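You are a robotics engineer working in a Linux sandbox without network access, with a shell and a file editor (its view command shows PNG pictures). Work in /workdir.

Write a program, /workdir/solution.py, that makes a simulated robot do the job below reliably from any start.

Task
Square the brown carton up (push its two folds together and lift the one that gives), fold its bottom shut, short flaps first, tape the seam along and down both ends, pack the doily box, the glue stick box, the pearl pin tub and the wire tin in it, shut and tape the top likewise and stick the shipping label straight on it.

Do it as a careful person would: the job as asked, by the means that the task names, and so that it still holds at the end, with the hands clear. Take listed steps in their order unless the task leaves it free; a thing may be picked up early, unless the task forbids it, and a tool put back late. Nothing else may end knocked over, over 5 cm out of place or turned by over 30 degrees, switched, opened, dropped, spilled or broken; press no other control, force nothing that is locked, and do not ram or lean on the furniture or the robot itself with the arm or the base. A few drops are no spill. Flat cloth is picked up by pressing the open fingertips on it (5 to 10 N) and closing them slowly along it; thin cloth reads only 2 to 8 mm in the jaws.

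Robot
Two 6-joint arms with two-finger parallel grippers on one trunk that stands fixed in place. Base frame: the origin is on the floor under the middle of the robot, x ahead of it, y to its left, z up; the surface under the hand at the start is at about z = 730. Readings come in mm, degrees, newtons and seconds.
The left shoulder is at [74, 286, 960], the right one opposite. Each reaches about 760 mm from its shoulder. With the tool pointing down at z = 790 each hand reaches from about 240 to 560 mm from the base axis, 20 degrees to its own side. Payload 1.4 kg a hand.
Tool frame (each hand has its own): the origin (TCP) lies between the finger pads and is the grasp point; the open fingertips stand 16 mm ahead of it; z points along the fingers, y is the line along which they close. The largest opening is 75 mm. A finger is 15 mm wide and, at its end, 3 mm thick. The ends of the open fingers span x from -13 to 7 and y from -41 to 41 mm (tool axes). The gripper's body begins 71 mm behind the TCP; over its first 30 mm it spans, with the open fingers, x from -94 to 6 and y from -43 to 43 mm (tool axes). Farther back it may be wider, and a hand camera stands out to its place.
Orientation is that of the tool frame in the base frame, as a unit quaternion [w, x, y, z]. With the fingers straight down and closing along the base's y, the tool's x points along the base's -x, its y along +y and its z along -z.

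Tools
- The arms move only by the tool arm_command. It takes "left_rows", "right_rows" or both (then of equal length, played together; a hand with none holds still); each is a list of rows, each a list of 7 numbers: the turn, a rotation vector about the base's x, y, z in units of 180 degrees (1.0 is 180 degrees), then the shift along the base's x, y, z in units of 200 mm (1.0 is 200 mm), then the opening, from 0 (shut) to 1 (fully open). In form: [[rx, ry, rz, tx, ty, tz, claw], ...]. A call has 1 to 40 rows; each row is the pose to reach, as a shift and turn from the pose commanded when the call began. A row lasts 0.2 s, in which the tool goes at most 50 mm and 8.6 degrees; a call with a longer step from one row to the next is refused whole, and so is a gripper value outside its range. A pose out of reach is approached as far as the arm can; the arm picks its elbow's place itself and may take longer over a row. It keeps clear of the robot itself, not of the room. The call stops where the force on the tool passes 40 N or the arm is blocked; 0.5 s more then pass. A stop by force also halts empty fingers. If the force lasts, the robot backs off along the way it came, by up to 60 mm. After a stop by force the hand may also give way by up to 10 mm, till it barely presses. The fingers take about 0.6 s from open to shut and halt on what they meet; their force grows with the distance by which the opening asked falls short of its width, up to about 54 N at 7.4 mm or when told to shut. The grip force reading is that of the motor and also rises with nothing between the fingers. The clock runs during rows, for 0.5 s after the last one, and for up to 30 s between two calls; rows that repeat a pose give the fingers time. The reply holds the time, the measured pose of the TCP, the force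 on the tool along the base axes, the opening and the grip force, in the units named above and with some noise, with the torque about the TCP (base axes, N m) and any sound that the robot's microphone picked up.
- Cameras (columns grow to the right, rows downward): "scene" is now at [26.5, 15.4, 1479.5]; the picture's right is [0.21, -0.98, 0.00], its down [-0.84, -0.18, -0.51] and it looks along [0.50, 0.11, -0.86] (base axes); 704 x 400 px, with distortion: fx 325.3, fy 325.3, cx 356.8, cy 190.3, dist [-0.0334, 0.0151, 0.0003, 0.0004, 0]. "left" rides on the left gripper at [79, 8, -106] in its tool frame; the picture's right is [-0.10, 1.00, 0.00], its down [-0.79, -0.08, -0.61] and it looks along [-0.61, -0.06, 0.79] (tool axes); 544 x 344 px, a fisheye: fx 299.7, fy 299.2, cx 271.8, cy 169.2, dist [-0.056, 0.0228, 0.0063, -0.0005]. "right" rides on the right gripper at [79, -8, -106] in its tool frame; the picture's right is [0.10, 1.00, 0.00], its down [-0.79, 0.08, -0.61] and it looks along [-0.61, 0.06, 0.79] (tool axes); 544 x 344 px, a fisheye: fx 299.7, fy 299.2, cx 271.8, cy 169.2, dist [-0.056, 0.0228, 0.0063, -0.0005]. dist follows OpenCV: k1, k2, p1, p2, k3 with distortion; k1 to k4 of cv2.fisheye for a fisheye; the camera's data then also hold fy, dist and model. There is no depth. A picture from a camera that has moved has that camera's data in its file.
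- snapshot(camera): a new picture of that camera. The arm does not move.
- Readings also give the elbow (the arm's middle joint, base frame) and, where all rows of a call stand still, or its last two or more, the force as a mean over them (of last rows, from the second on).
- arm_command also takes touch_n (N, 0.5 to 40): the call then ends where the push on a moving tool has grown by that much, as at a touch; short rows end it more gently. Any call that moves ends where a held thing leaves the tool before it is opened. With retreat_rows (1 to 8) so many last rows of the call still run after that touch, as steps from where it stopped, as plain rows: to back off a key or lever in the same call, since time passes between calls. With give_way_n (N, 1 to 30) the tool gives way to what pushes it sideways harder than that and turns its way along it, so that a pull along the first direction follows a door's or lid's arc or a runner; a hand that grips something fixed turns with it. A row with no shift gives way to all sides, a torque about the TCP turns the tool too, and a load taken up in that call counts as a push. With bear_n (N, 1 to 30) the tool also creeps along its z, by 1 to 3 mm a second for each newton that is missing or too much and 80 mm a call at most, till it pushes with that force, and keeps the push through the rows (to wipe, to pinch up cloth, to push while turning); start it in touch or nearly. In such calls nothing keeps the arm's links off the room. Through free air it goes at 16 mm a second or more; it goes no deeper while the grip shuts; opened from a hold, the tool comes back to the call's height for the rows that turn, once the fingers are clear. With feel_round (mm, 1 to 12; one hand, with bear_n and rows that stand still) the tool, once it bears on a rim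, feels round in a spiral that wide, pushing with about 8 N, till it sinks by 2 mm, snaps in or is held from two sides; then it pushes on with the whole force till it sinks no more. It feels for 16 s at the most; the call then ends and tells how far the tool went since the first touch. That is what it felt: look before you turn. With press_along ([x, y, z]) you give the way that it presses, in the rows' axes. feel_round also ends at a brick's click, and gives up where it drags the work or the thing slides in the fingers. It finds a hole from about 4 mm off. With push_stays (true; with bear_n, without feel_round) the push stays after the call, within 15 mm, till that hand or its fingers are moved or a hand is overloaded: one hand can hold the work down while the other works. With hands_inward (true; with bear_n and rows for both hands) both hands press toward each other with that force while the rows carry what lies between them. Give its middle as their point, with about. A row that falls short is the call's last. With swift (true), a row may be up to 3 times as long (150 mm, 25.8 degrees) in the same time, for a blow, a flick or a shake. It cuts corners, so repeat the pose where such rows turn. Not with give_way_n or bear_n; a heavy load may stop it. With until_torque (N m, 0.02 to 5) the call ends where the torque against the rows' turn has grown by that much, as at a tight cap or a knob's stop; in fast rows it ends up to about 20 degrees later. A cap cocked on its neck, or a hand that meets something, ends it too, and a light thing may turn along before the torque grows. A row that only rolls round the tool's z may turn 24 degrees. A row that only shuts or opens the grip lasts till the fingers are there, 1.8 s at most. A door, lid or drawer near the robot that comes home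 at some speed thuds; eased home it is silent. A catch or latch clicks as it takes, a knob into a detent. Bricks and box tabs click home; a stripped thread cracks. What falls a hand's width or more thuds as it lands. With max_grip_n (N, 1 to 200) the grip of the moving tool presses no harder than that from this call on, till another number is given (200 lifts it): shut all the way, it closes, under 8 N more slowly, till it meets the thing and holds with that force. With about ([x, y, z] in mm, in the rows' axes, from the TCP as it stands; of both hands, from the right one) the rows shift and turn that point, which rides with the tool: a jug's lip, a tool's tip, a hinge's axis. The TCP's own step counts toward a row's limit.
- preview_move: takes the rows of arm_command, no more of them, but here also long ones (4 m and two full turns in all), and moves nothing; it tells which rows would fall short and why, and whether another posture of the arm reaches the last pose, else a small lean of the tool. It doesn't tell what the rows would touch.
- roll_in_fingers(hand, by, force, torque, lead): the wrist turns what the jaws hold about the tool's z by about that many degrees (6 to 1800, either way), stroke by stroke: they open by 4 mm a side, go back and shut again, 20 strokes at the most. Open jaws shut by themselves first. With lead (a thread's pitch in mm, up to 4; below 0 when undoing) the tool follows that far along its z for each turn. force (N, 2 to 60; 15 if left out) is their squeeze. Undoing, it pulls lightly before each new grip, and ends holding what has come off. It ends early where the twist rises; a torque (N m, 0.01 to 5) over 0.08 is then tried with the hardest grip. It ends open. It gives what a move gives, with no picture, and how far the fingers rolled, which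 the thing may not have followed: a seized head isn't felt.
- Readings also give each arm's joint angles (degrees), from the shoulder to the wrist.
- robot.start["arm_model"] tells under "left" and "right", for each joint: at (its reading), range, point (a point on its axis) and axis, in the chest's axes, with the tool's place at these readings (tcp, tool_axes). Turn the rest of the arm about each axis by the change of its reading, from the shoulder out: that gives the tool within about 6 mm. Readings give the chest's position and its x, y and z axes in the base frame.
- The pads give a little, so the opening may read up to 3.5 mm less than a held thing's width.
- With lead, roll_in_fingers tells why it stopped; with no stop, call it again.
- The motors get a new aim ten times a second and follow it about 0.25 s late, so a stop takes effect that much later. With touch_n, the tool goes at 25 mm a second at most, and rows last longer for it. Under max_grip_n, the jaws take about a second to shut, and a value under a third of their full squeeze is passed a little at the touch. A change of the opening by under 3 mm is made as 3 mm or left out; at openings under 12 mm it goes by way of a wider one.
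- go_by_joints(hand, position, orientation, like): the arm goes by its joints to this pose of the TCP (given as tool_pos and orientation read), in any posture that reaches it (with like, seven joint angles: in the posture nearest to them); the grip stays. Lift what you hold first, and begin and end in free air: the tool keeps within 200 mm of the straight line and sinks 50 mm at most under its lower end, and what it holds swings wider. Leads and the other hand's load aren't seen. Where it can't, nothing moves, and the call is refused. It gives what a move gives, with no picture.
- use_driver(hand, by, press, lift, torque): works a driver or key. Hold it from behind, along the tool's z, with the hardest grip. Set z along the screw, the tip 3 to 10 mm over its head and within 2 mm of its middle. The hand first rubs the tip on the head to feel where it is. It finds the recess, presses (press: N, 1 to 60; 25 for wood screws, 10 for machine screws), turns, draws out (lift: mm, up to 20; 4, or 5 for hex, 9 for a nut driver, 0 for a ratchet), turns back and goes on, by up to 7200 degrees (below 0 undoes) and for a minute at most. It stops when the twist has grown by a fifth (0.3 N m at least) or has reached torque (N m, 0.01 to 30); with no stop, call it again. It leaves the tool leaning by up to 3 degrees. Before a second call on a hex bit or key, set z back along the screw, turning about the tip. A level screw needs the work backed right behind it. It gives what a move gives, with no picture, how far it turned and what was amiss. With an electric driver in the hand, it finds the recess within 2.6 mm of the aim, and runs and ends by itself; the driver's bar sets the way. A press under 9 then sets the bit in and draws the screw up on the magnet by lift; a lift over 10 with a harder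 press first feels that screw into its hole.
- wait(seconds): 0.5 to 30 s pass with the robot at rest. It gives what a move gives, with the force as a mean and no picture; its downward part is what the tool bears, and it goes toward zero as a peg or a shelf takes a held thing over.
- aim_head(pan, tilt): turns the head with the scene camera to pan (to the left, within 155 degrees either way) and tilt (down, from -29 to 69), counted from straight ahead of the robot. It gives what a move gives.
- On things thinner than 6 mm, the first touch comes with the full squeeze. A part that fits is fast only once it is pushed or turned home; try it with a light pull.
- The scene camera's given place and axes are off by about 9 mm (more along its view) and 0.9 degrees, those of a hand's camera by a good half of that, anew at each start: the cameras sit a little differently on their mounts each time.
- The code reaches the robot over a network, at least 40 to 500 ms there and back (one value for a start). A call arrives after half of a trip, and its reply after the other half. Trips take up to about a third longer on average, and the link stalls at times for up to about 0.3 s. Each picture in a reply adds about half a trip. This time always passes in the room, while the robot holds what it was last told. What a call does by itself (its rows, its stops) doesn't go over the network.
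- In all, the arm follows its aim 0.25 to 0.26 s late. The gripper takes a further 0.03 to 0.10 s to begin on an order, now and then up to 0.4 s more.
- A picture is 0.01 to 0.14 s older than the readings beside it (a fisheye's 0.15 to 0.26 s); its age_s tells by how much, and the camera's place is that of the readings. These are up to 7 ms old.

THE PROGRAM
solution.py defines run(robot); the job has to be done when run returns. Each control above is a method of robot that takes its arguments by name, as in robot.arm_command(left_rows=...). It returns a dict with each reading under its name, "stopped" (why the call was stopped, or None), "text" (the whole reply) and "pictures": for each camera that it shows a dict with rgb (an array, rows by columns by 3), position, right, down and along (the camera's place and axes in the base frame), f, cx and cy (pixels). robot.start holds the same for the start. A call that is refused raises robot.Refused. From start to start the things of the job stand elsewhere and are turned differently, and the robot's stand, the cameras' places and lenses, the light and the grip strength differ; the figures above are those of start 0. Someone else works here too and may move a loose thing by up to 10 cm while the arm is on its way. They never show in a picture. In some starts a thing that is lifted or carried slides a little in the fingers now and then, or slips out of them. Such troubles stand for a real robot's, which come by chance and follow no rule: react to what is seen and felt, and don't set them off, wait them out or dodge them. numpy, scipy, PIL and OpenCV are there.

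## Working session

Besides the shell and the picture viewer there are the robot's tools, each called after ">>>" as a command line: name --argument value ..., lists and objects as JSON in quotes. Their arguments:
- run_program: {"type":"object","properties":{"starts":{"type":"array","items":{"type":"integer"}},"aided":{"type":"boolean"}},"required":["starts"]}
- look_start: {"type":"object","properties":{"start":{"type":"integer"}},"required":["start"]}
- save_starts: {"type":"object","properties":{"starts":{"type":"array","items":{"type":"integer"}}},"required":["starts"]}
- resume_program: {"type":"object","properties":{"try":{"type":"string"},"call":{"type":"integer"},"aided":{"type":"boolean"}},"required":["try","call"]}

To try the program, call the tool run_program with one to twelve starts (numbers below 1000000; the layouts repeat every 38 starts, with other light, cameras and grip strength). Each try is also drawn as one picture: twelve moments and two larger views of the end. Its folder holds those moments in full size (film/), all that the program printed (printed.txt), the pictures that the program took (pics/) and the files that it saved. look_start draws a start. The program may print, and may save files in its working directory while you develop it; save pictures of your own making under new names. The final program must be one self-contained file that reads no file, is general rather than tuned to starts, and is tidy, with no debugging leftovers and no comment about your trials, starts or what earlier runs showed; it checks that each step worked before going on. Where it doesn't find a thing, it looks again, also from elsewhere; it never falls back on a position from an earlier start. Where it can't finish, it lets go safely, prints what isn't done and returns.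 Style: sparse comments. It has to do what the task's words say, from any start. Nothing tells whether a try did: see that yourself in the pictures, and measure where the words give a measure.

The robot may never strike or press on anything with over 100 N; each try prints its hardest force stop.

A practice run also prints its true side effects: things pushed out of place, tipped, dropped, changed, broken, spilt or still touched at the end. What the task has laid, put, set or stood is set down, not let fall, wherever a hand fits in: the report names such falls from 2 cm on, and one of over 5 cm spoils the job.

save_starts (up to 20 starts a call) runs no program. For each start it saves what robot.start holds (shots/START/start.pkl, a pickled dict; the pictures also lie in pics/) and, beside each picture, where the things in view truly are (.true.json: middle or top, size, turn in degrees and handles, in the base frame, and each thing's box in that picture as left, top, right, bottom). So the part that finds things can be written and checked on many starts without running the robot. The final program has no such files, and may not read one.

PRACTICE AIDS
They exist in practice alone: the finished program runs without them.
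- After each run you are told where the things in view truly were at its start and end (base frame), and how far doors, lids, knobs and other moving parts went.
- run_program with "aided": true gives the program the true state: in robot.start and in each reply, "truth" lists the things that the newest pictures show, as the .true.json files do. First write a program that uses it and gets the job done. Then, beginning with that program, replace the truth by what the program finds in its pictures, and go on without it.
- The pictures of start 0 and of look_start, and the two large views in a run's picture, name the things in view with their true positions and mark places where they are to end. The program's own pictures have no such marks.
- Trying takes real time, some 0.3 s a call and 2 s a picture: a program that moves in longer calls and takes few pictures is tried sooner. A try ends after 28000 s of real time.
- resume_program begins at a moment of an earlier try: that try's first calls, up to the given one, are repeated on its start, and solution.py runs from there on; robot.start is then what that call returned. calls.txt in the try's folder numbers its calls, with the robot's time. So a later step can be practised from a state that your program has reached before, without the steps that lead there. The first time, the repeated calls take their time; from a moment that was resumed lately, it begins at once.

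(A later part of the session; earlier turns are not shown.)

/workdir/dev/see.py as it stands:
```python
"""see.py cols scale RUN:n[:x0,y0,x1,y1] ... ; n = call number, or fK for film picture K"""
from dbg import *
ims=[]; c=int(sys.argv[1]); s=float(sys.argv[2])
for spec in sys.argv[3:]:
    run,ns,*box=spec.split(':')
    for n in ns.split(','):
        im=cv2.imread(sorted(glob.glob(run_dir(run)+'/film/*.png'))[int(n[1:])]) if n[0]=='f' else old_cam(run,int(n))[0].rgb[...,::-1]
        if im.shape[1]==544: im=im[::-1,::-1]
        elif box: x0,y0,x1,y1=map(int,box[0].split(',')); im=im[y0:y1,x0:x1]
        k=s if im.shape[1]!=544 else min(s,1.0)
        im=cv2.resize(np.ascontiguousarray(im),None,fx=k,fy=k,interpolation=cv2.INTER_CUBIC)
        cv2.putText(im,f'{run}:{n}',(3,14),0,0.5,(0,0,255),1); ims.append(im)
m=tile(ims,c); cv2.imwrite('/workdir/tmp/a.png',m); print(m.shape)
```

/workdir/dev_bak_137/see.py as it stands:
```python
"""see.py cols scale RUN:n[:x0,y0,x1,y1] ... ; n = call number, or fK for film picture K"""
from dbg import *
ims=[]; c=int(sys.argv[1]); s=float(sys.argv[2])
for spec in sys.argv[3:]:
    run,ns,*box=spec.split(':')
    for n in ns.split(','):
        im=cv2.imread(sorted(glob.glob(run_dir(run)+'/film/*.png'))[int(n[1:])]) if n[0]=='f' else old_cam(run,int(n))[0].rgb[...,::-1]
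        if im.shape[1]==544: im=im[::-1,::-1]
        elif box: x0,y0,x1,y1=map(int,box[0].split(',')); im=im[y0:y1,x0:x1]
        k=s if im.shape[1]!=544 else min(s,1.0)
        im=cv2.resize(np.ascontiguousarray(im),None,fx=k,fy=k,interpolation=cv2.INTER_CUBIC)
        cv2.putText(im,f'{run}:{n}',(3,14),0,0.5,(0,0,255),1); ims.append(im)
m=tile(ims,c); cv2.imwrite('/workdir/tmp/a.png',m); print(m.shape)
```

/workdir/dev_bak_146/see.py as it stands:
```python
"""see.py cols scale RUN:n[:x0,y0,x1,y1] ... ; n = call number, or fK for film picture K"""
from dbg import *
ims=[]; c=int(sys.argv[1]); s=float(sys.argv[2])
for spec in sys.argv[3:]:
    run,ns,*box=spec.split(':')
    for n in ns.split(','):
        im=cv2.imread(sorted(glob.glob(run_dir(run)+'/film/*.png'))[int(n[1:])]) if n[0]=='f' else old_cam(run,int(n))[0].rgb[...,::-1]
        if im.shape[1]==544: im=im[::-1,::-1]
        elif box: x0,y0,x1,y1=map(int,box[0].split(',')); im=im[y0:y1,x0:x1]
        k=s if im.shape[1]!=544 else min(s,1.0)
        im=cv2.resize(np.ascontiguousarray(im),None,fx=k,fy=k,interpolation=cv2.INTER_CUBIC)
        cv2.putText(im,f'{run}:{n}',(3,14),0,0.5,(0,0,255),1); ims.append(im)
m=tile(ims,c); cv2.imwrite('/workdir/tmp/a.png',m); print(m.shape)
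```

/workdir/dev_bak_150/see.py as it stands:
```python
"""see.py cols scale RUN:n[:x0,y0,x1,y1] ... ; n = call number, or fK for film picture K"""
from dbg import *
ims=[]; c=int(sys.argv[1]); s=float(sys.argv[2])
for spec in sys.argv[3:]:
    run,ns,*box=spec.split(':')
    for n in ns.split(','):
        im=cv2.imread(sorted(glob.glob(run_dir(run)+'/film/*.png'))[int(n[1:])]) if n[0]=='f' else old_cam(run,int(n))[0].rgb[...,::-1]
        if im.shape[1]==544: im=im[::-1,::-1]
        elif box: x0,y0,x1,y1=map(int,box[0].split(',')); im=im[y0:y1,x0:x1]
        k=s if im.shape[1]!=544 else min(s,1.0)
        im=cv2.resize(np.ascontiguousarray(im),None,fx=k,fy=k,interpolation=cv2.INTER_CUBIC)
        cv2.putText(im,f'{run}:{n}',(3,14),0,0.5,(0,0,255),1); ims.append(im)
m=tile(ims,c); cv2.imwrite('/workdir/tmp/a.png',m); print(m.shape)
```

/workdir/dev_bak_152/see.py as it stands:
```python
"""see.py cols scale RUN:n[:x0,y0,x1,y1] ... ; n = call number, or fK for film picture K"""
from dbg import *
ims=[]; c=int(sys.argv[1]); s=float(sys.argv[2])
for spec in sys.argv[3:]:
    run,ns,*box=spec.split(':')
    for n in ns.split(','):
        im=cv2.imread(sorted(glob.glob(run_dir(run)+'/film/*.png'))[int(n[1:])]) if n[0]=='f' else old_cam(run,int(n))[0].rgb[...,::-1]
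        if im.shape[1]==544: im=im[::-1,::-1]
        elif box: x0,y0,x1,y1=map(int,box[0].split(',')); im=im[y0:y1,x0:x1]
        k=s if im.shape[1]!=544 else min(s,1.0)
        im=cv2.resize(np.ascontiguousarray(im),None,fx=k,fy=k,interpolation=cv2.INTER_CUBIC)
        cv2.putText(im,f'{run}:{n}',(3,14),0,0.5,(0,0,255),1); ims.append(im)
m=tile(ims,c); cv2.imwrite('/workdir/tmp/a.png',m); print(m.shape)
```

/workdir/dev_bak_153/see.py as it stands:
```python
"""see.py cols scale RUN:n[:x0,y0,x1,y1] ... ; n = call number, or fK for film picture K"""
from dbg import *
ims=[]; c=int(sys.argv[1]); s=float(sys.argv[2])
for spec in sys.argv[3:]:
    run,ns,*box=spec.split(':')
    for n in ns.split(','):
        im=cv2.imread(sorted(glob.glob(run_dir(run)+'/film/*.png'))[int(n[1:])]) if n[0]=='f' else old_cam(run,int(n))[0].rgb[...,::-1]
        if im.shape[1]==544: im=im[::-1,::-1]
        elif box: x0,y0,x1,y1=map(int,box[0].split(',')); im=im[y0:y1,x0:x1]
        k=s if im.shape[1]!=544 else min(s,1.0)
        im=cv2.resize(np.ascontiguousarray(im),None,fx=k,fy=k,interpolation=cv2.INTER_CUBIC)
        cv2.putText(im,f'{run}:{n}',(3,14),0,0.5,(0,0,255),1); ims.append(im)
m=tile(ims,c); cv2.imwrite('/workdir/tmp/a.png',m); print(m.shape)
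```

```bash
cd /workdir/dev; cat job.py
```

```text
from eyes import *

SIDE = {'left': -1, 'right': 1}
SQUARING = vec(380, -20, TABLE), -88.0
# Where the carton stands for its bottom, halfway through its turn, for packing and for its top.
BENCH, HALFWAY, PACKING, FINISH = (vec(x, y, TABLE) for x, y in ((405, -56), (436, -30), (355, 0), (436, -52)))
YAW = -45.0
DRAG_JAWS = 24


def fold_poses(c, yaw, gap):
    """Fingertips at the flat carton's two folds."""
    u = heading(yaw)
    return {'left': (c - u * (LENGTH / 2 + 11 + gap), down(yaw + 90, 0, -35)),
            'right': (c + u * (LENGTH / 2 + WIDTH + 11 + gap), down(yaw + 90, 0, 30))}


def clamp_poses(middle, yaw, swing, gap):
    """Fingertips on the end walls: the hands' poses and the tips' places."""
    u = heading(yaw)
    T = turn(u, swing)
    R = {'left': T @ turn(u, -50) @ down(yaw + 90, 0, -30), 'right': T @ down(yaw, -8)}
    tip = {h: middle + u * SIDE[h] * (LENGTH / 2 + BOARD + gap) for h in HANDS}
    return {h: (tip[h] - R[h] @ corner, R[h], tip[h]) for h, corner in (('left', vec(0, -3, 16)), ('right', vec(7, 0, 16)))}


def under(poses, height):
    """Prisms under those parts of the hands that come lower than this."""
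    balls = hand_balls(10)
    return np.array([(x, y, 0, 2 * r, 2 * r, r, 99) for p, R, *_ in poses
                     for (x, y, z), r in zip(p + balls[:, :3] @ R.T, balls[:, 3]) if z - r < TABLE + height + 8]).reshape(-1, 7)


def squaring_zone(c, yaw, height):
    return np.vstack([prisms(FLAT, c, yaw), under([(p + Z * 16, R) for p, R in fold_poses(c, yaw, 24).values()], height)])


def turning_zone():
    v = heading(YAW + 90)
    return np.vstack([prisms(FOOT, c, YAW) for c in (BENCH, HALFWAY + v * 5, HALFWAY - v * 40, PACKING, FINISH)])


class Hands:
    def __init__(self, rig, eyes):
        self.rig, self.eyes, self.home = rig, eyes, rig.home

    def press(self, h, p, R, force, at=None):
        return self.rig.kin[h].pressing(p, R, force, at)

    def touch_down(self, h, depth=45):
        """Lowers a hand until it touches; returns the TCP's place there."""
        p, R = self.rig.aim[h]
        self.rig.feel(h, [(p - Z * depth, R)], 6, 30, 4)
        return self.rig.pose(h)[0]

    def bear(self, h, force):
        """Raises or lowers a hand that rests on something till it presses about so hard; returns by how much."""
        total = 0.0
        for _ in range(6):
            self.rig.wait(0.5)
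            step = float(np.clip((self.rig.force(h)[2] - force) / 3.5, -3, 4))
            if abs(step) < 0.8:
                break
            self.rig.shift(h, Z * step)
            total += step
        return total

    def arrive(self, goals, height=55):
        self.rig.follow({h: [(*self.rig.eased(h, p + Z * height, R), jaws), (p + Z * 25, R), (p, R)]
                         for h, (p, R, jaws) in goals.items()})


class Dragger(Hands):
    def fits(self, h, poses, jaws, blocks):
        """How well a hand can take these poses among these prisms; not at all if below 0."""
        margin = min(self.rig.kin[h].margin(*pose) for pose in poses) - 4
        if margin < 0:
            return margin
        room = min(clearance(*pose, jaws, blocks) for pose in poses) - 3
        return room if room < 0 else min(margin, 14) + 2 * min(room, 12)

    def drag_plan(self, name, top, good, blocks):
        """The shortest way to draw a thing, with fingertips on this point of it, to a place for which good(c, yaw) holds."""
        eyes = self.eyes
        c, yaw = eyes.places[name]
        body = footprint(prisms(eyes.lies[name], c, yaw), 30)
        tight = min(gaps(body, blocks).min(), 10) - 3
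        inside = room_in(eyes.extent)

        def fit(h, R, way):
            return self.fits(h, [(top + by - R[:, 2] * 16, R) for by in way], DRAG_JAWS, blocks)

        postures = [(abs(pitch) + 2 * abs(roll) + abs(way) / 4 + np.linalg.norm(top - self.rig.kin[h].base) / 10, h,
                     down(bearing(top - self.rig.kin[h].base) + way, pitch, roll))
                    for h, way, pitch, roll in product(HANDS, range(-90, 91, 30), (-35, -20, 0, 20, 35, 50, 60), (-25, 0, 25))]
        postures = [(h, R) for _, h, R in sorted(postures, key=lambda k: k[0]) if fit(h, R, (0 * Z, Z * 30)) >= 0]
        for far, way in product(range(60, 341, 40), range(0, 360, 20)):
            path = np.outer(np.linspace(0, far, far // 30 + 1), heading(way))
            if (inside[cells(top + path[-1])] > 45 and gaps(body + path[:, None], blocks).min() > tight
                    and good(c + path[-1], yaw) and good(c + path[-1] * (1 - 25 / far), yaw)):
                for h, R in postures:
                    if fit(h, R, path[::-1]) >= 0:
                        return h, R, top, path[-1]
        return None

    def drag(self, name, h, R, top, by):
        rig = self.rig
        p = top - R[:, 2] * 16
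        rig.follow({h: [(*rig.eased(h, above(p, 200), R), 75), rig.eased(h, above(p, 80), R, 4)]}, step=40, spin=8)
        c = self.eyes.places[name][0]
        p = p + self.eyes.confirm(h, name, 0.4)[0] - c
        rig.move(h, p + Z * 28, R, DRAG_JAWS)
        rig.shift(h, rig.lag(h) * [1, 1, 0])
        p = self.touch_down(h)
        rig.move(h, *self.press(h, p, R, -Z * 10))
        p[2] += self.bear(h, 10)
        pull = unit(by) * 5
        rig.follow({h: [self.press(h, p + by * t, R, pull * share - Z * 10) for t, share in ((0, 1), (0.5, 1), (1, 1), (1, 0))]}, step=10)
        rig.move(h, rig.pose(h)[0] + Z * 10, R)
        rig.rise(h, 90)


class Folder(Hands):
    snagged = half_shut = False

    def slide_flat(self, c, yaw, goal, goal_yaw):
        rig = self.rig
        R = {h: down((yaw + goal_yaw) / 4 + 45, 0, SIDE[h] * 20) for h in HANDS}
        along = {'left': -45, 'right': 185}
        u, v = axes(yaw)
        across = {h: float(np.clip((300 - (c + u * along[h])[0]) / v[0], 10, 90)) for h in HANDS}

        def spot(h, t):
            u, v = axes(yaw + (goal_yaw - yaw) * t)
            return c + (goal - c) * t + u * along[h] + v * across[h]

        rig.follow({h: [(*rig.eased(h, spot(h, 0) + Z * 150, R[h]), 0), (spot(h, 0) + Z * 48, R[h])] for h in HANDS}, step=40)
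        self.eyes.expect(lying, c, yaw, 2, 20)
        z = {h: self.touch_down(h)[2] - TABLE for h in HANDS}
        paths = {h: [] for h in HANDS}
        for t in [0, 0, *np.linspace(0, 1, 14), 1]:
            for h in HANDS:
                way = spot(h, 1) - spot(h, 0)
                drag = 2.5 * min(1, t * 4) * way / max(15, np.linalg.norm(way))
                paths[h].append(self.press(h, spot(h, t) + Z * z[h], R[h], drag - Z * 5))
        rig.follow(paths)
        rig.follow({h: [(rig.pose(h)[0] + Z * dz, R[h]) for dz in (0, 30)] for h in HANDS})

    def square_up(self, c, yaw):
        """Pushes the folds together, and the one that rises over till the carton stays square."""
        rig = self.rig
        u = heading(yaw)
        R = {h: pose[1] for h, pose in fold_poses(c, yaw, 0).items()}
        jaws = {'left': 0, 'right': 10}

        def beside(h, gap, up):
            return fold_poses(c, yaw, gap)[h][0] + Z * up

        rig.follow({h: [(*rig.eased(h, beside(h, 24, 110), R[h]), jaws[h]), (beside(h, 24, 38), R[h])] for h in HANDS}, step=40)
        self.eyes.expect(lying, c, yaw, 2)
        z = {h: self.touch_down(h)[2] - TABLE for h in HANDS}
        way = ((26, 3, 0, 0), (24, 3, 0, 0), (4, 3, 0, 0), (0, 1, 2, 0), (0, 0, 4, 1.5), (0, 0, 7, 2.5), (0, 0, 9, 2.5))
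        rig.follow({h: [self.press(h, beside(h, gap, z[h] + up), R[h], -u * SIDE[h] * push - Z * weight)
                        for gap, up, push, weight in way] for h in HANDS}, step=6)
        a, b = (rig.pose(h)[0] for h in HANDS)
        hinge = b - WIDTH * tilted(u, Z, 2)

        def arc(plan):
            push = [f * tilted(u, Z, 0.6 * (t - 2)) for t, f in plan]
            rig.follow({'left': [self.press('left', a, R['left'], u * np.dot(f, u) - Z * 2.5) for f in push],
                        'right': [self.press('right', hinge + WIDTH * tilted(u, Z, t), R['right'], -f)
                                  for (t, _), f in zip(plan, push)]})

        arc([(2, 13), (3, 16), (5, 17), (8, 17), (12, 17), (16, 16), (20, 15), (25, 14), (30, 12), (35, 11), (40, 10)])
        if np.dot(rig.pose('right')[0] - rig.pose('left')[0] - (b - a), u) > -15:
            raise Upset("the carton's fold didn't rise")
        arc([(t, np.interp(t, (40, 60, 90), (10, 7, 5))) for t in range(45, 91, 5)])
        hinge += u * np.dot(rig.pose('left')[0] - a, u) + Z * self.bear('right', 6)
        a = rig.pose('left')[0]
        rig.follow({'left': [(a - u * back + Z * up, R['left']) for back, up in ((12, 8), (35, 80), (170, 200))]})
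        rig.follow({'right': [self.press('right', hinge + WIDTH * tilted(u, Z, t), R['right'], -Z * 3) for t in range(94, 135, 4)]})
        rig.wait(1)
        rig.follow({'right': [(hinge + WIDTH * tilted(u, Z, t) + 4 * tilted(u, Z, t - 90), R['right']) for t in range(130, 79, -5)]})
        rig.shift('right', Z * 60 + u * 30)

    def stand_up(self, c, yaw, level, goal, check):
        """Lifts the lying carton by its near upper flap and stands it on its far end, with the upper hinges at this level."""
        rig = self.rig
        start = c + heading(yaw + 90) * (level - HEIGHT / 2)
        end = goal - heading(YAW + 90) * (WIDTH / 2 + BOARD)

        def hold(tilt, slack=0, lift=0, back=0):
            u, v = axes(np.interp(tilt, (30, 85), (yaw, YAW)))
            edge = start + (end - start) * np.interp(tilt, (28, 65), (0, 1)) + Z * lift
            T = turn(u, -tilt)
            p = edge + T @ (-v * (level + 41) + Z * (WIDTH + 1.5 * BOARD) - u * 15)
            z = -T @ tilted(-v, Z, slack)
            R = frame(tilted(z, u, 24 if level == TALL else 44), np.cross(u, z))
            return p - R[:, 2] * back, R

        p, R = hold(0, 30, 0, 75)
        rig.follow({'left': [(p + Z * 60, R, 75), (p, R)]})
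        check()
        rig.move('left', *hold(0, 30))
        rig.follow({'left': [(*hold(30 * k, 30 - 30 * k), 75 - 75 * k) for k in np.linspace(0, 1, 9)]}, max_grip_n=30)
        rig.grip('left', 0, 30)
        rig.follow({'left': [hold(t, 0, np.interp(t, (30, 35, 60, 90), (15, 25, 40, 50))) for t in range(30, 91, 5)]},
                   step=20, spin=5, carrying=True)
        self.touch_down('left', 70)
        rig.grip('left', 50)
        rig.shift('left', Z * 55 - heading(YAW) * 30)

    def fold(self, h, hinge, inward, posture, last, holder, long=False, twist=0.0):
        """Pushes a flap round its hinge with a fingertip; posture(tip, deg) gives the hand's pose for that."""
        rig = self.rig
        lag = 0.0
        held, was = rig.aim[holder], rig.pose(holder)[0]
        for stage in ((-15, -5, 3, 10, 16, 22, 28), (35, 45), (*range(55, last, 12), last)):
            paths = {h: [], holder: []}
            for deg in stage:
                if long:
                    tip = inward * 49 * math.sin(math.radians(deg)) + Z * np.interp(deg, (25, 45, 60, 90), (48, 37, 27, 1))
                else:
                    tip = np.interp(deg, (0, 65, 120), (52, 51, 48)) * tilted(Z, inward, deg)
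                strength = np.interp(deg, (-5, 25, 60), (0, 9, 8) if long else (0, 6, 5))
                force = strength * tilted(inward, -Z, min(deg + (0 if long else 15), 90))
                p, R, jaws = posture(hinge + tip - 2 * tilted(inward, -Z, deg), deg)
                paths[h].append((*self.press(h, p + inward * lag * np.interp(deg, (45, 90), (1, 0.3)), R, force), jaws))
                turned = turn(Z, np.interp(deg, (3, 22), (0, twist))) @ held[1]
                paths[holder].append(self.press(holder, held[0], turned, -force * [1, 1, 0], p))
            rig.follow(paths, step=12)
            lag += np.dot(p - rig.pose(h)[0] + rig.pose(holder)[0] - was, inward)
            trace('fold', h, long, deg, round(lag), rig.pose(holder)[0] - was, rig.force(h))
            if deg < last and lag > 27:
                self.snagged = True
                raise Upset("a flap doesn't give way")

    def crease_right(self, c, yaw, skew, level):
        """Creases the right short flap against its wall, so that it stays down by itself, and takes hold of the near long one."""
        rig = self.rig
        u, v = axes(yaw)
        short = {h: c + Z * (level - BOARD) + u * SIDE[h] * (LENGTH + BOARD) / 2 for h in HANDS}
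        R, across = down(yaw + 90, 25, 6), down(yaw, 15)

        def astride_end(inward, up, jaws):
            return short['right'] - u * inward + Z * up - R[:, 2] * 16 - R[:, 1] * jaws / 2, R, jaws

        first = {'right': astride_end(-28, 46, 70), 'left': (short['left'] + 45 * tilted(Z, -u, 6), down(yaw + skew, 20, -6), 70)}
        rig.follow({h: [(*rig.eased(h, p + Z * 70, turned), jaws)] for h, (p, turned, jaws) in first.items()}, step=40)
        self.eyes.expect(lambda *at: upright(*at, level, OPEN), c, yaw, skew)
        self.arrive({h: first[h] for h in HANDS if h == 'left' or not self.snagged})
        rig.grip('left', 0)
        if self.snagged:  # long flaps that lean inward bar the short one's way
            tips = [c + u * 70 + v * aside + Z * (level + up) for aside, up in ((0, 115), (0, 44), (88, 40), (-88, 40), (0, 44), (0, 115))]
            rig.follow({'right': [(*rig.eased('right', tip - R[:, 2] * 16, R, 6), 0) for tip in tips]}, step=20)
            self.arrive({'right': first['right']}, 70)
        self.fold('right', short['right'], -u, lambda tip, deg: (tip - R[:, 2] * 16 + u * 38, R, 70), 110, 'left', twist=90 - skew)
        rig.follow({'right': [astride_end(36, -32, 50), astride_end(26, -38, 34), astride_end(16, -38, 18)]}, step=6, max_grip_n=200)
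        rig.wait(1.5)
        rig.follow({'right': [astride_end(*k) for k in ((26, -38, 36), (38, -28, 56), (44, -8, 70), (44, 25, 70), (30, 95, 70))]}, step=14)
        self.arrive({'right': (c + Z * (level + 45) - v * (WIDTH + BOARD) / 2 + u * 62, across, 70)})
        rig.grip('right', 0)
        rig.grip('left', 40)
        rig.rise('left', 55)

    def shut(self, c, yaw, skew, level):
        """Folds the four upper flaps, whose long hinges are at this level, short flaps first."""
        rig = self.rig
        u, v = axes(yaw)
        short = c + Z * (level - BOARD) - u * (LENGTH + BOARD) / 2
        if not self.half_shut:
            self.crease_right(c, yaw, skew, level)

        # The left hand straddles the far long flap: one finger folds the short flap, the other will back the carton.
        def astride_side(tip, deg):
            R = down(yaw, np.interp(deg, (30, 80), (35, 12)))
            return tip - R[:, 2] * 16 - R[:, 0] * np.interp(deg, (30, 80), (-8, 4)) + v * 50, R, 62

        self.arrive({'left': astride_side(short - u * 25 + Z * 48, 0)})
        self.fold('left', short, u, astride_side, 92, 'right')
        rig.grip('right', 40)
        rig.rise('right', 60)

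        along = float(np.clip(np.dot(rig.pose('left')[0] - c, u), -65, -30))
        near, far = (c + Z * level + v * side * (WIDTH + BOARD) / 2 + u * along for side in (-1, 1))

        def corner(tip, deg):
            R = down(yaw, 0, 45)
            return tip - R[:, 2] * 16 - R[:, 1] * 37.5, R, 75

        rig.move('right', *corner(near - v * 45 + u * 80 + Z * 115, 0))
        self.arrive({'right': corner(near - v * 32 + Z * 48, 0)}, 30)
        self.fold('right', near, v, corner, 90, 'left', long=True)
        self.half_shut = True
        rig.move('right', *self.press('right', *rig.pose('right'), -Z * 12 + v))
        far = far + v * np.clip(np.dot(rig.pose('left')[0] - far, v) + 29, 0, 25)
        trace('far', np.dot(far - c, v) - (WIDTH + BOARD) / 2)

        def closed(tip, deg):
            R = down(yaw, 40)
            return tip - R[:, 2] * 16 - R[:, 0] * 4 - v * 2, R, 0

        p, held = rig.pose('left')
        rig.follow({'left': [(p, held), (p + Z * 25, down(yaw, 20)), (p + Z * 55, down(yaw, 35)),
                             (far + Z * 105 + v * 10, down(yaw, 45), 62),
                             closed(far + v * 38 + Z * 90, 0), closed(far + v * 34 + Z * 48, 0)]}, step=20)
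        self.fold('left', far, -v, closed, 90, 'right', long=True)
        rig.wait(2)
        self.half_shut = self.snagged = False
        rig.follow({'left': [closed(far - v * back + Z * up, 0) for back, up in ((40, 25), (20, 55), (-10, 120))],
                    'right': [corner(near + v * back + Z * up, 0) for back, up in ((40, 25), (20, 55), (-10, 120))]}, step=14)

    def carry(self, way, check):
        """Clamps the end walls between both hands and leads them along a way of (middle, yaw, swing)."""
        rig = self.rig

        def clamp(at, gap=0.0, push=0.0, up=0.0):
            poses = clamp_poses(at[0] + Z * up, *at[1:], gap)
            return {h: (*self.press(h, p, R, -heading(at[1]) * SIDE[h] * push, tip), 0) for h, (p, R, tip) in poses.items()}

        def go(*poses, **options):
            rig.follow({h: [p[h] for p in poses] for h in HANDS}, **options)

        def clear(at, up):
            return {h: (*rig.eased(h, *pose[:2]), pose[2]) for h, pose in clamp(at, 26, 0, up).items()}

        first, last = way[0], way[-1]
        go(clear(first, 170), step=40)
        check()
        go(clear(first, 70), clamp(first, 18), step=35)
        go(clamp(first, 0, 2.5), clamp(first, 0, 9), step=6)
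        go(*(clamp(at, 0, 9) for at in way), step=12, spin=5)
        go(clamp(last, 0, 4), clamp(last), clamp(last, 20), step=8)
        go(clear(last, 70), clear(last, 170), step=35)

    def slide(self, c, yaw, goal, height, check):
        """Pushes the carton over the table, clamped at this height."""
        def swing(at):
            return np.interp(at[0], (300, 400), (12, 35))

        way = [(c + (goal - c) * t + Z * height, yaw + (YAW - yaw) * t) for t in np.linspace(0, 1, 9)]
        self.carry([(at, way_yaw, swing(at)) for at, way_yaw in way], check)

    def tip(self, c, yaw, check):
        """A quarter turn away from the robot: most of it in the air, the rest over the carton's lower edge."""
        # The axis lies nearer than the centre of mass, so that the weight helps.
        nearer, before = 42, 105
        after, v = WIDTH / 2 + BOARD + nearer, heading(YAW + 90)
        reach, goal = math.hypot(before, after), HALFWAY - v * 20
        start, end = c - heading(yaw + 90) * nearer, goal - v * after * 0.4
        way = [(start + (end - start) * t + Z * np.interp(t, (0, 0.1, 0.5), (before, before + 25, reach + 8)),
                yaw + (YAW - yaw) * t, 70 - 64 * t) for t in np.linspace(0, 1, 11)]
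        way += [(goal - v * after * back + Z * up, YAW, 6)
                for back, up in ((0.33, 0.94 * reach), (0.16, 0.85 * reach), (0, after + 4), (0, after - 5))]
        self.carry(way, check)
```

```bash
cd /workdir/dev; ls ../runs/158_start7028 ../runs/158_start7028/pics | head -90 | tr '\n' ' '; echo; sed -n 131,180p ../runs/158_start7041/log.txt | grep -v "^@" | cut -c1-200
```

```text
../runs/158_start7028: calls.txt ck_0.pkl ck_1.pkl ck_2.pkl ck_3.pkl ck_4.pkl ck_5.pkl film film.png log.txt pics printed.txt solution.py views.pkl  ../runs/158_start7028/pics: 000_left.json 000_left.png 000_right.json 000_right.png 000_scene.json 000_scene.png 005_scene.json 005_scene.png 006_scene.json 006_scene.png 008_scene.json 008_scene.png 010_scene.json 010_scene.png 012_scene.json 012_scene.png 015_left.json 015_left.png 019_left.json 019_left.png 022_left.json 022_left.png 026_left.json 026_left.png 029_left.json 029_left.png 033_left.json 033_left.png 036_left.json 036_left.png 040_left.json 040_left.png 046_right.json 046_right.png 050_right.json 050_right.png 053_right.json 053_right.png 057_right.json 057_right.png 060_right.json 060_right.png 064_right.json 064_right.png 067_right.json 067_right.png 071_right.json 071_right.png 074_scene.json 074_scene.png 075_scene.json 075_scene.png 076_scene.json 076_scene.png 077_scene.json 077_scene.png 078_scene.json 078_scene.png 082_left.json 082_left.png 096_scene.json 096_scene.png 100_right.json 100_right.png 115_scene.json 115_scene.png 124_scene.json 124_scene.png 125_scene.json 125_scene.png 127_scene.json 127_scene.png 145_scene.json 
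== 3 folding the bottom shut call 142 t209 | c[354, -94, 846] y-45 t90 lw=77
  #144 crease_right:249<shut:272  L [ 349.    25.2 1000.4] F[-1.8  2.  -1.6] o70.5 R [ 532.4 -177.1 1010.7] F[-4.8 -0.3 -2.2] o69.9   
  #146 arrive:69<crease_right:251  L [347.2  24.8 933.1] F[ 0.4 -0.9  1.3] o70.5 R [ 530.7 -180.   943.1] F[4.1 1.1 1.4] o69.9   
  #147 crease_right:252<shut:272 {'max_grip_n': 200} L [346.6  25.5 931.6] F[0.3 0.6 0.8] o2.7   
  #148 fold:231<crease_right:257  L [343.5  28.2 931.8] F[-3.7  4.7  2.4] o2.7 R [ 492.5 -142.8  942.6] F[ 0.2 -4.1  3.8] o69.6   
  ~ fold right False 28 -2 [-3.6  1.9 -0.1] [ 0.2 -4.1  3.8]
  #149 fold:231<crease_right:257  L [343.8  28.9 931.8] F[-0.6  0.9  4.7] o2.7 R [ 485.2 -134.7  933.8] F[ 4.7 -0.1  6.3] o69.9   
  ~ fold right False 45 -3 [-3.3  2.6 -0.1] [ 4.7 -0.1  6.3]
  #150 fold:231<crease_right:257  L [343.7  29.9 931.4] F[-0.4  0.9  4.8] o2.4 R [ 477.5 -127.8  882.2] F[0.1 1.  4.4] o69.9   
  ~ fold right False 110 -2 [-3.4  3.6 -0.5] [0.1 1.  4.4]
  #151 crease_right:258<shut:272 {'max_grip_n': 200} R [ 483.7 -127.7  864.8] F[-1.4 -0.2  4.1] o18.3   
  #152 crease_right:259<shut:272 {'seconds': 1.5} L [346.1  27.6 931.2] F[-1.3  1.   4.9] o2.4 R [ 483.7 -127.7  864.8] F[-1.   0.8  3.8] o18.3   
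  #153 crease_right:260<shut:272  R [ 490.9 -137.4  991.6] F[-2.6 -0.4 -1.4] o69.9   
  #154 arrive:69<crease_right:261  R [ 410.5 -152.6  935.4] F[2.3 0.9 1. ] o69.9   
  #155 crease_right:262<shut:272 {'max_grip_n': 200} R [ 410.5 -152.6  935.1] F[-1.1 -1.4 -0.2] o2.7   
  #156 crease_right:263<shut:272 {'max_grip_n': 200} L [346.6  27.4 929.7] F[-1.2  1.1 -0.2] o39.6   
  #157 crease_right:264<shut:272  L [348.1  27.6 983.5] F[ 1.6 -2.3  0.5] o39.6   
  #158 arrive:69<shut:279  L [352.3  84.4 939.6] F[0.7 0.1 0.4] o60.6   
  #159 fold:231<shut:280  L [378.   56.1 932.1] F[-6.2  5.7  0.5] o60.6 R [ 408.8 -151.6  935. ] F[ 1.1 -4.   1.8] o2.7   
  ~ fold left False 28 8 [-1.7  0.9 -0.2] [-6.2  5.7  0.5]
  #160 fold:231<shut:280  L [389.9  43.4 924.5] F[-6.3  6.1  1.7] o60.6 R [ 409.6 -152.8  935.2] F[ 5.1 -1.5  2.7] o2.7   
  ~ fold left False 45 15 [-0.9 -0.3  0.1] [-6.3  6.1  1.7]
  #161 fold:231<shut:280  L [401.3  31.5 901.1] F[-0.6  2.3  6.7] o60.6 R [ 411.  -154.6  935. ] F[-0.4 -1.2  1.3] o2.4   
  ~ fold left False 92 34 [ 0.5 -2.1 -0.1] [-0.6  2.3  6.7]
  #162 shut:281<shut_flaps:147 {'max_grip_n': 200} R [ 410.8 -154.3  935. ] F[0.  0.2 0.3] o39.6   
  #163 shut:282<shut_flaps:147  R [ 414.6 -152.3  990.8] F[ 0.4 -0.1 -1.7] o39.6   
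  #164 shut:291<shut_flaps:147  R [ 322.2 -176.8  989.3] F[ 2.1 -0.2  1.7] o75.0   
  #165 arrive:69<shut:292  R [ 273.1 -111.9  919.7] F[ 0.  -0.4  0.8] o75.0   
  #166 fold:231<shut:293  L [404.   22.3 900.5] F[4.7 3.6 8.8] o60.9 R [312.7 -75.2 915.7] F[-7.4 -6.4  0.3] o74.7   
  ~ fold right True 28 -5 [-1.7 -5.2  0. ] [-7.4 -6.4  0.3]
  #167 fold:231<shut:293  L [404.5  22.3 900.6] F[-0.7  6.8  4.1] o60.9 R [319.4 -69.2 908.6] F[-2.8 -4.   5.4] o75.0   
  ~ fold right True 45 -6 [-1.2 -5.2  0.1] [-2.8 -4.   5.4]
  #168 fold:231<shut:293  L [407.7  23.6 901.1] F[ 1.8 -1.2  7.5] o60.6 R [331.2 -57.8 870.3] F[2.6 1.8 4. ] o75.0   
  ~ fold right True 90 -5 [ 2.  -3.9  0.8] [2.6 1.8 4. ]
  #169 shut:295<shut_flaps:147  R [330.8 -59.5 867.3] F[0.7 1.3 8.3] o75.0   
  ~ far 2.7586338787966582
  #170 shut:304<shut_flaps:147  L [443.2  75.9 948.7] F[ 2.3 -1.5  0.6] o0.0   
  #171 fold:231<shut:307  L [399.1  33.9 942.2] F[7.9 4.  2.4] o0.0 R [331.8 -56.8 868.7] F[-5.1 -4.2 12. ] o75.0   
  ~ fold left True 28 -7 [0.9 2.7 1.5] [7.9 4.  2.4]
  #172 fold:231<shut:307  L [394.8  29.8 934.6] F[1.9 2.8 5.5] o0.0 R [333.1 -58.3 868.7] F[-3.5 -1.1  8.6] o75.0   
  ~ fold left True 45 -9 [2.2 1.2 1.4] [1.9 2.8 5.5]
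  #173 fold:231<shut:307  L [386.4  21.5 901.8] F[-2.1  2.2 17. ] o0.0 R [332.7 -59.4 866.8] F[-1.9  0.   9.9] o75.0   
  ~ fold left True 90 -5 [ 1.9  0.1 -0.5] [-2.1  2.2 17. ]
  #174 shut:308<shut_flaps:147 {'seconds': 2} L [386.4  21.4 901.7] F[-2.   3.  16.6] o0.0 R [332.8 -59.4 866.8] F[-1.6 -0.9  9.7] o75.0   
  #175 shut:310<shut_flaps:147  L [ 427.4   58.1 1022. ] F[-1.8  1.2 -1.5] o0.0 R [289.  -96.4 990.3] F[-0.7  1.   0.1] o75.0   
  #176 shut_flaps:148<attempt:15  L [284.3 404.9 998.7] F[-0.1  0.7  0.3] o0.0 R [ 272.7 -433.7  997.4] F[0.6 0.  0. ] o75.0   
== 4 getting the tape gun ready call 179 t275 | c[368, -107, 846] y-45 t90 bbf=50 btf=2 fbf=53 ftf=2 lbf=89 lw=87 rbf=89
```

```bash
cd /workdir/dev; python3 see.py 2 1.6 158_7028:138,140,174,220:200,30,600,330
```

```text
(960, 1280, 3)
```

View /workdir/tmp/a.png

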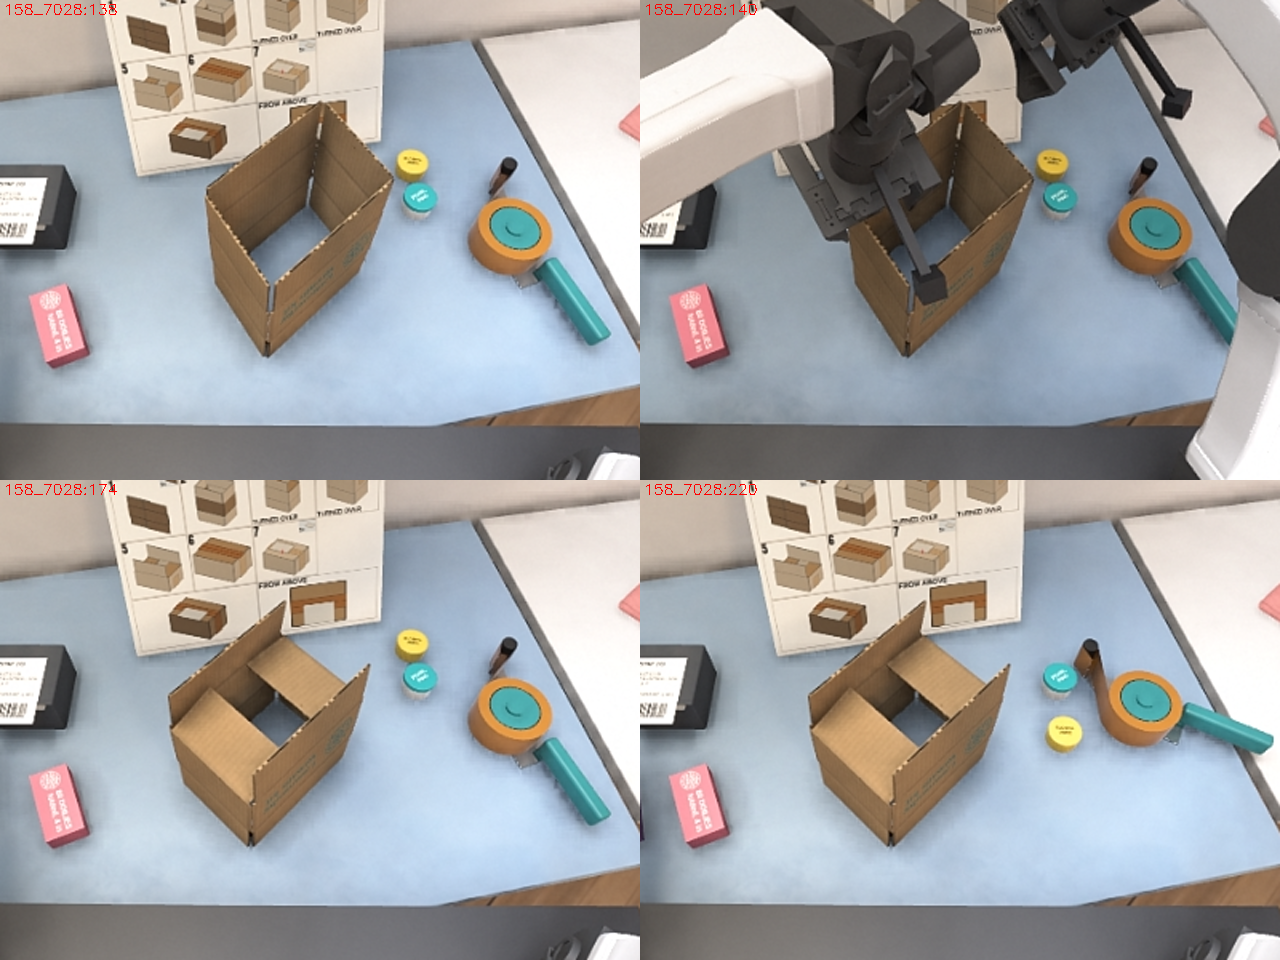

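```bash
cd /workdir/dev; cat eyes.py; grep -h "solve" -A1 ../runs/158_start70{28,32,34,35,41}/log.txt | cut -c1-260
```

```text
from shapes import *

AHEAD = (0, 60)
ARM_SPREAD = vec(1.2, 0.6, 1, 3, 2, 2, 9, 9, 4, 0.5, 0.5, 1)
LENS_SPREAD = {'scene': vec(9, 9, 12, 0.9, 0.9, 0.9), 'left': vec(5, 5, 6, 0.5, 0.5, 0.5), 'right': vec(5, 5, 6, 0.5, 0.5, 0.5)}
POSTURES = {
    'left': ((350, 140, 890, 20, -25, -40), (260, -90, 870, 10, 10, -45), (250, -90, 950, -5, 5, -20),
             (300, 90, 850, -60, 30, 0), (370, -120, 850, -80, 50, -10), (380, 140, 870, -80, 25, -15),
             (410, 30, 870, -85, -20, 40), (380, 20, 860, -65, 55, 30)),
    'right': ((360, -110, 850, 35, 55, 25), (330, -210, 880, 30, 10, 25), (260, 150, 920, -45, 35, 45),
              (280, 20, 920, -20, -15, 40), (250, -30, 970, -40, -15, 5), (285, -230, 940, -45, 15, 45),
              (400, -50, 860, -30, 50, 0), (330, -240, 940, 40, 0, -45))}
LEAST_WORTH = {GUN: 0.5, UPTURNED_GUN: 0.38, DOILIES: 0.42, GLUE: 0.42, TUB: 0.52, TIN: 0.55, LABEL: 0.75}
OPEN, SPRUNG, SHUT = (0, 0, 0, 0), (90, 90, 50, 50), (90, 90, 90, 90)


def place(x):
    return vec(x[0], x[1], TABLE), float(x[2])


def apart(a, b, period=360):
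    """Between two places: the distance and the turn."""
    return vec(np.linalg.norm((a[0] - b[0])[:2]), abs(wrap(a[1] - b[1], period)))


class Eyes:
    def __init__(self, rig):
        self.rig = rig
        self.head = None
        self.tints = {}
        self.places, self.lies, self.doubted = {}, {}, {}
        self.bare = self.extent = np.ones(GRID.shape[:2], bool)
        self.backdrop = False  # where the head's usual picture is brown without the carton

    def view(self, name):
        cam = self.rig.snap(name)
        if name not in self.tints:
            self.tints[name] = table_tint([cam])
        return View(cam, self.tints[name], self.backdrop if name == 'scene' and self.head == AHEAD else False)

    def look(self, way=AHEAD):
        if way != self.head:
            self.head = way
            self.rig.state = self.rig.robot.aim_head(pan=float(way[0]), tilt=float(way[1]))
        return self.view('scene')

    def on_table(self, points):
        beyond = cv2.distanceTransform((~self.extent).astype(np.uint8), cv2.DIST_L2, 5) * CELL
        near = beyond[cells(np.maximum(points, (HIDDEN, -999, 0)))] < 25
        return near & (np.abs(points[..., :2] - (520, -40)) < (430, 680)).all(-1)

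    def blocks(self, *but):
        return np.vstack([prisms(self.lies.get(name, name), *at) for name, at in self.places.items() if name not in but])

    def map_table(self, view):
        """Finds where the table is bare and how far it extends."""
        bare = (view.plan(view.table) > 0.5) & (GRID[..., 0] > HIDDEN)
        bare = cv2.morphologyEx(bare.astype(np.uint8), cv2.MORPH_OPEN, np.ones((3, 3)))
        _, patch = cv2.connectedComponents(bare)
        middle = np.bincount(patch[(np.abs(GRID[..., :2] - (450, -50)) < (170, 350)).all(2) & (bare > 0)])
        self.bare = np.isin(patch, np.flatnonzero(middle > 150))
        hull = cv2.convexHull(cv2.findNonZero(self.bare.astype(np.uint8)))
        self.extent = cv2.fillConvexPoly(np.zeros_like(bare), hull, 1) > 0
        glare = self.extent & (view.plan(view.light >= 245) > 0.5)
        self.bare = cv2.morphologyEx((self.bare | glare).astype(np.uint8), cv2.MORPH_CLOSE, np.ones((3, 3))) > 0

    def find_poster(self, view):
        """The largest pale patch on the table; its long near edge is the poster's foot."""
        brown = cv2.dilate((view.share('card') > 0.3).astype(np.uint8), np.ones((3, 3)))
        own = cv2.convexHull(view.cam.project(footprint(prisms(FLAT, *self.places[FLAT]) + (0, 0, 0, 50, 50, 0, 0))).astype(np.int32))
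        self.backdrop = cv2.fillConvexPoly(brown, own, 0) > 0
        pale = view.plan((view.light > 0.8 * view.level) & ~view.table & (np.linalg.norm(view.tint, axis=2) < 0.36)) > 0.5
        pale = cv2.morphologyEx((pale & (room_in(self.extent) > 8)).astype(np.uint8), cv2.MORPH_OPEN, np.ones((3, 3)))
        count, patch, stats, _ = cv2.connectedComponentsWithStats(pale)
        if count > 1 and stats[1:, 4].max() * CELL ** 2 > 15000:
            pts = GRID[patch == 1 + stats[1:, 4].argmax()]
            depth = {yaw: pts @ heading(yaw) - np.percentile(pts @ heading(yaw), 1) for yaw in range(-55, 56)}
            yaw = max(depth, key=lambda yaw: np.sum(np.abs(depth[yaw]) < 8))
            u, v = axes(yaw)
            foot = pts[np.abs(depth[yaw] - 6) < 10]
            self.places[POSTER] = u * (foot @ u).min() + v * ((foot @ v).min() + (foot @ v).max()) / 2 + Z * TABLE, yaw

    def note(self, view, name):
        """Looks for a thing in a picture and keeps its place and the way it lies."""
        def allowed(points):
            if name == TUB and GUN in self.places:  # the gun's hub and handle have the colour of the tub's lid
                return self.on_table(points) & (gaps(points, prisms(self.lies[GUN], *self.places[GUN])) > 8)
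            if name == LABEL:  # and white between the black fingers like the label
                hands = view.cam.on_plane(view.cam.project([p for p, _ in self.rig.aim.values()]), TABLE + 75)
                clear = np.linalg.norm(points[..., None, :2] - hands[:, :2], axis=-1).min(-1) > 110
                return self.on_table(points) & clear & (points[..., 0] > HIDDEN + 40)
            return self.on_table(points)

        for lie in (name, *FALLEN.get(name, ())):
            worth, x = view.locate(lie, allowed)
            if worth > LEAST_WORTH.get(lie, 0.62):
                self.places[name], self.lies[name] = place(x), lie
                return True
        return False

    def survey(self, names):
        view = self.look()
        self.map_table(view)
        for name in names:
            if name == POSTER:
                self.find_poster(view)
            elif not self.note(view, name):
                self.find(name)

    def find(self, name):
        """With the head first, then with the hands' cameras from above."""
        for way in (AHEAD, (30, 55), (-30, 55)):
            if self.note(self.look(way), name):
                return self.places[name]
        for h, side in (('left', 1), ('right', -1))[::1 if name in (DOILIES, GLUE, LABEL) else -1]:
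            posts = [(vec(x, y * side, 985), down(yaw * side, pitch))
                     for x, y, yaw, pitch in ((230, 330, 0, -12), (330, 230, 90, 0), (260, 60, -10, -8), (400, 200, 0, 0))]
            if name in self.places and (last := self.places[name][0])[1] * side > 0:
                posts.insert(0, (np.maximum(last, (260, -999, 985)), down(bearing(last - self.rig.kin[h].base))))
            for post in posts:
                self.rig.follow({h: [(*self.rig.eased(h, *post, 4), 75)]}, step=45)
                if found := self.note(self.view(h), name):
                    break
            self.rig.home(h)
            if found:
                return self.places[name]
        raise Stuck(f"the {name} can't be found")

    def confirm(self, h, name, trust=0.6):
        """Checks with a hand's camera that a thing is still at its place, and corrects that a little."""
        view = self.view(h)
        c, yaw = self.places[name]
        x = view.refine(self.lies[name], [vec(*c[:2], yaw)])
        right, wrong, area = view.cover(placed(self.lies[name], x)[:2])
        shift, turned = apart(place(x), (c, yaw))
        if right < 0.12 * area or wrong > (0.3 if self.lies[name] == name else 0.6) * right or shift > 16 or turned > 10:
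            before, self.doubted[name] = self.doubted.get(name), (c, yaw)
            if before and max(apart(before, (c, yaw), 180)) < 6:  # the head has since seen it there again
                return c, yaw
            raise Upset(f'the {name} has moved')
        self.places[name] = place(vec(*c[:2], yaw) * (1 - trust) + x * trust)
        return self.places[name]

    def calibrate(self):
        """Pictures of the flat carton from many postures tell where the hands and cameras truly are."""
        rig = self.rig
        c, yaw = self.find(FLAT)
        cams = [self.look(way).cam for way in ((-25, 55), (20, 66), AHEAD)]
        shift = np.clip(c + 70 * heading(yaw) - (380, -80, TABLE), (-5, -70, 0), (50, 60, 0))
        for h in HANDS:
            own = []
            for posture in POSTURES[h]:
                with suppress(Short):
                    rig.move(h, *rig.eased(h, posture[:3] + shift, down(*posture[3:]), 4), 75, step=45, spin=8)
                own.append(rig.snap(h))
            rig.home(h)
            self.tints[h] = table_tint(own)
            cams += [View(cam, self.tints[h]).cam for cam in own]
        if max(apart(self.find(FLAT), (c, yaw))) > 4:
            raise Upset('the carton has moved')
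        self.solve(cams, c, yaw)

    def solve(self, cams, c, yaw):
        rig = self.rig
        names = ('scene', *HANDS)
        spread = np.concatenate([vec(30, 30, 10), *(LENS_SPREAD[n] for n in names), ARM_SPREAD, ARM_SPREAD])

        def split(x):
            return dict(zip(names, x[3:21].reshape(3, 6))), dict(zip(HANDS, x[21:].reshape(2, 12)))

        def model(x):
            lens, arm = split(x)
            return (lying(c + vec(*x[:2], 0), yaw + x[2], 2.1),
                    [rig.viewpoint(cam, lens[cam.name], arm.get(cam.name)) for cam in cams])

        x, share = fit(cams, model, np.zeros(45), lambda x: x / spread, (80, 55, 35, 20, 12, 6, 3, 3))
        if share < 0.25:
            raise Upset("the pictures of the carton don't agree")
        rig.lens_error, arm = split(x)
        for h in HANDS:
            rig.kin[h].error = arm[h]
            rig.aim[h] = rig.kin[h].true(*rig.order[h])
        return x, share

    def carton(self, shape, guesses, loose=(), view=None):
        """Fits shape(c, yaw, skew, further values) to the head's picture.

        guesses: (c, yaw, skew) to begin from; loose: the further values as they are expected.
        Returns c, yaw, skew, these values and how well the outline agrees (0 to 1).
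        """
        view = view or self.look()

        def model(x):
            return [('card', corners(shape(*place(x), x[3], *([x[4:]] if len(loose) else []))))]

        def cost(x):
            return np.sum((x[4:] - loose) ** 2) / 60 + 50 * max(0, 2 - x[3])

        starts = [vec(*c[:2], yaw, skew, *loose) for c, yaw, skew in guesses]
        x = view.match(model, starts, (8, 8, 5, 6) + (0,) * len(loose), cost)
        if len(loose):
            x = view.match(model, [x], (2, 2, 1, 2) + (8,) * len(loose), cost)
        pts = model(x)[0][1]
        right, wrong, area = view.inside('card', pts)
        middle = pts.mean(0)
        spill = view.inside('card', middle + (pts - middle) * 1.15)[0] - right
        there = right > 0.25 * area and self.on_table(middle)
        return *place(x), x[3], x[4:], 1 - (wrong + spill) / (0.2 * area) if there else 0.0

    def expect(self, shape, c, yaw, skew, slack=12):
        """Checks, with the hands already near, that the carton is still at its place."""
        view = self.look()
        x = view.match(lambda x: [('card', corners(shape(*place(x), skew)))], [vec(*c[:2], yaw)], (6, 6, 3),
                       lambda x: 2 * np.hypot(*(x[:2] - c[:2])) + 2 * abs(x[2] - yaw))
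        if (apart(place(x), (c, yaw)) > vec(slack, slack / 1.5)).any():
            raise Upset('the carton has moved')
        return x
@65 solve 0.70 [-18.9   1.9  -0.1  -0.7   1.2  -8.   -1.   -0.1  -0.8   1.4   1.7 -10.1  -0.2   0.2   0.1  -0.4  -0.8   1.1   0.1  -0.    0.1  -1.6  -0.3   0.1   6.9  -2.1   0.2  21.9   0.3  -1.1  -0.7  -0.4  -0.6
   0.   -0.3  -0.5  -2.1  -1.8   1.2  -4.5   1.8   1.2  -0.   -0.1  -0.4] 7.1s
--
@65 solve 0.90 [ 11.6  -0.6  -1.9   0.   -4.3   0.3   0.5   0.2   0.6   0.6   4.    1.8  -0.3   0.2   0.    3.6  -1.6  -5.4  -0.1   0.3   0.1   0.4   0.3  -1.   -3.5  -1.4   1.3 -10.5   4.3   2.3  -0.2  -0.5   0.2
  -0.1  -0.1  -0.1   1.8   1.8  -0.5   7.2   1.    0.6  -0.2  -0.3   0.2] 7.4s
--
@65 solve 0.82 [-14.8  11.6  -0.6  -1.4   3.    2.1  -0.6  -0.4   0.2  -0.3  -4.2   3.7  -0.4   0.3   0.2  -2.1   1.4   3.7  -0.4   0.4   0.5  -0.4   0.    0.2   1.5   1.    0.4   7.6   0.2   0.5  -0.2  -0.4  -0.3
   0.4  -0.2   0.5  -2.1   1.1   1.4  -1.9   2.4   5.   -0.1  -0.6   0. ] 7.3s
--
@65 solve 0.88 [ 6.7  2.1  0.6 -2.5 -0.9  2.1  0.4  0.  -0.6 -3.1  1.1  3.3 -0.3  0.1  0.1  0.1 -7.1  6.8  0.3  0.3  0.1  0.7 -0.1  0.  -1.1  2.1  1.  -1.3 -4.7  2.4 -0.6 -0.4 -0.1 -0.3 -0.1  0.1  1.5  0.3 -1.5
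  7.   0.9  0.2 -0.2 -0.3  0.1] 7.2s
--
@65 solve 0.89 [ 6.   5.  -0.3 -0.4 -3.8 11.3  0.  -0.2  0.1 -1.2 -0.1 10.9 -0.1  0.2  0.5  8.4 -1.7  0.  -0.3  0.  -0.2  0.6 -0.3 -0.2 -2.   1.3 -4.5 -6.2 -4.2  3.3 -0.1 -0.5  0.4  0.4 -0.3  0.5 -2.5  1.5 -0.1
 -6.6  0.9  5.6  0.  -0.2 -0.2] 7.1s
```

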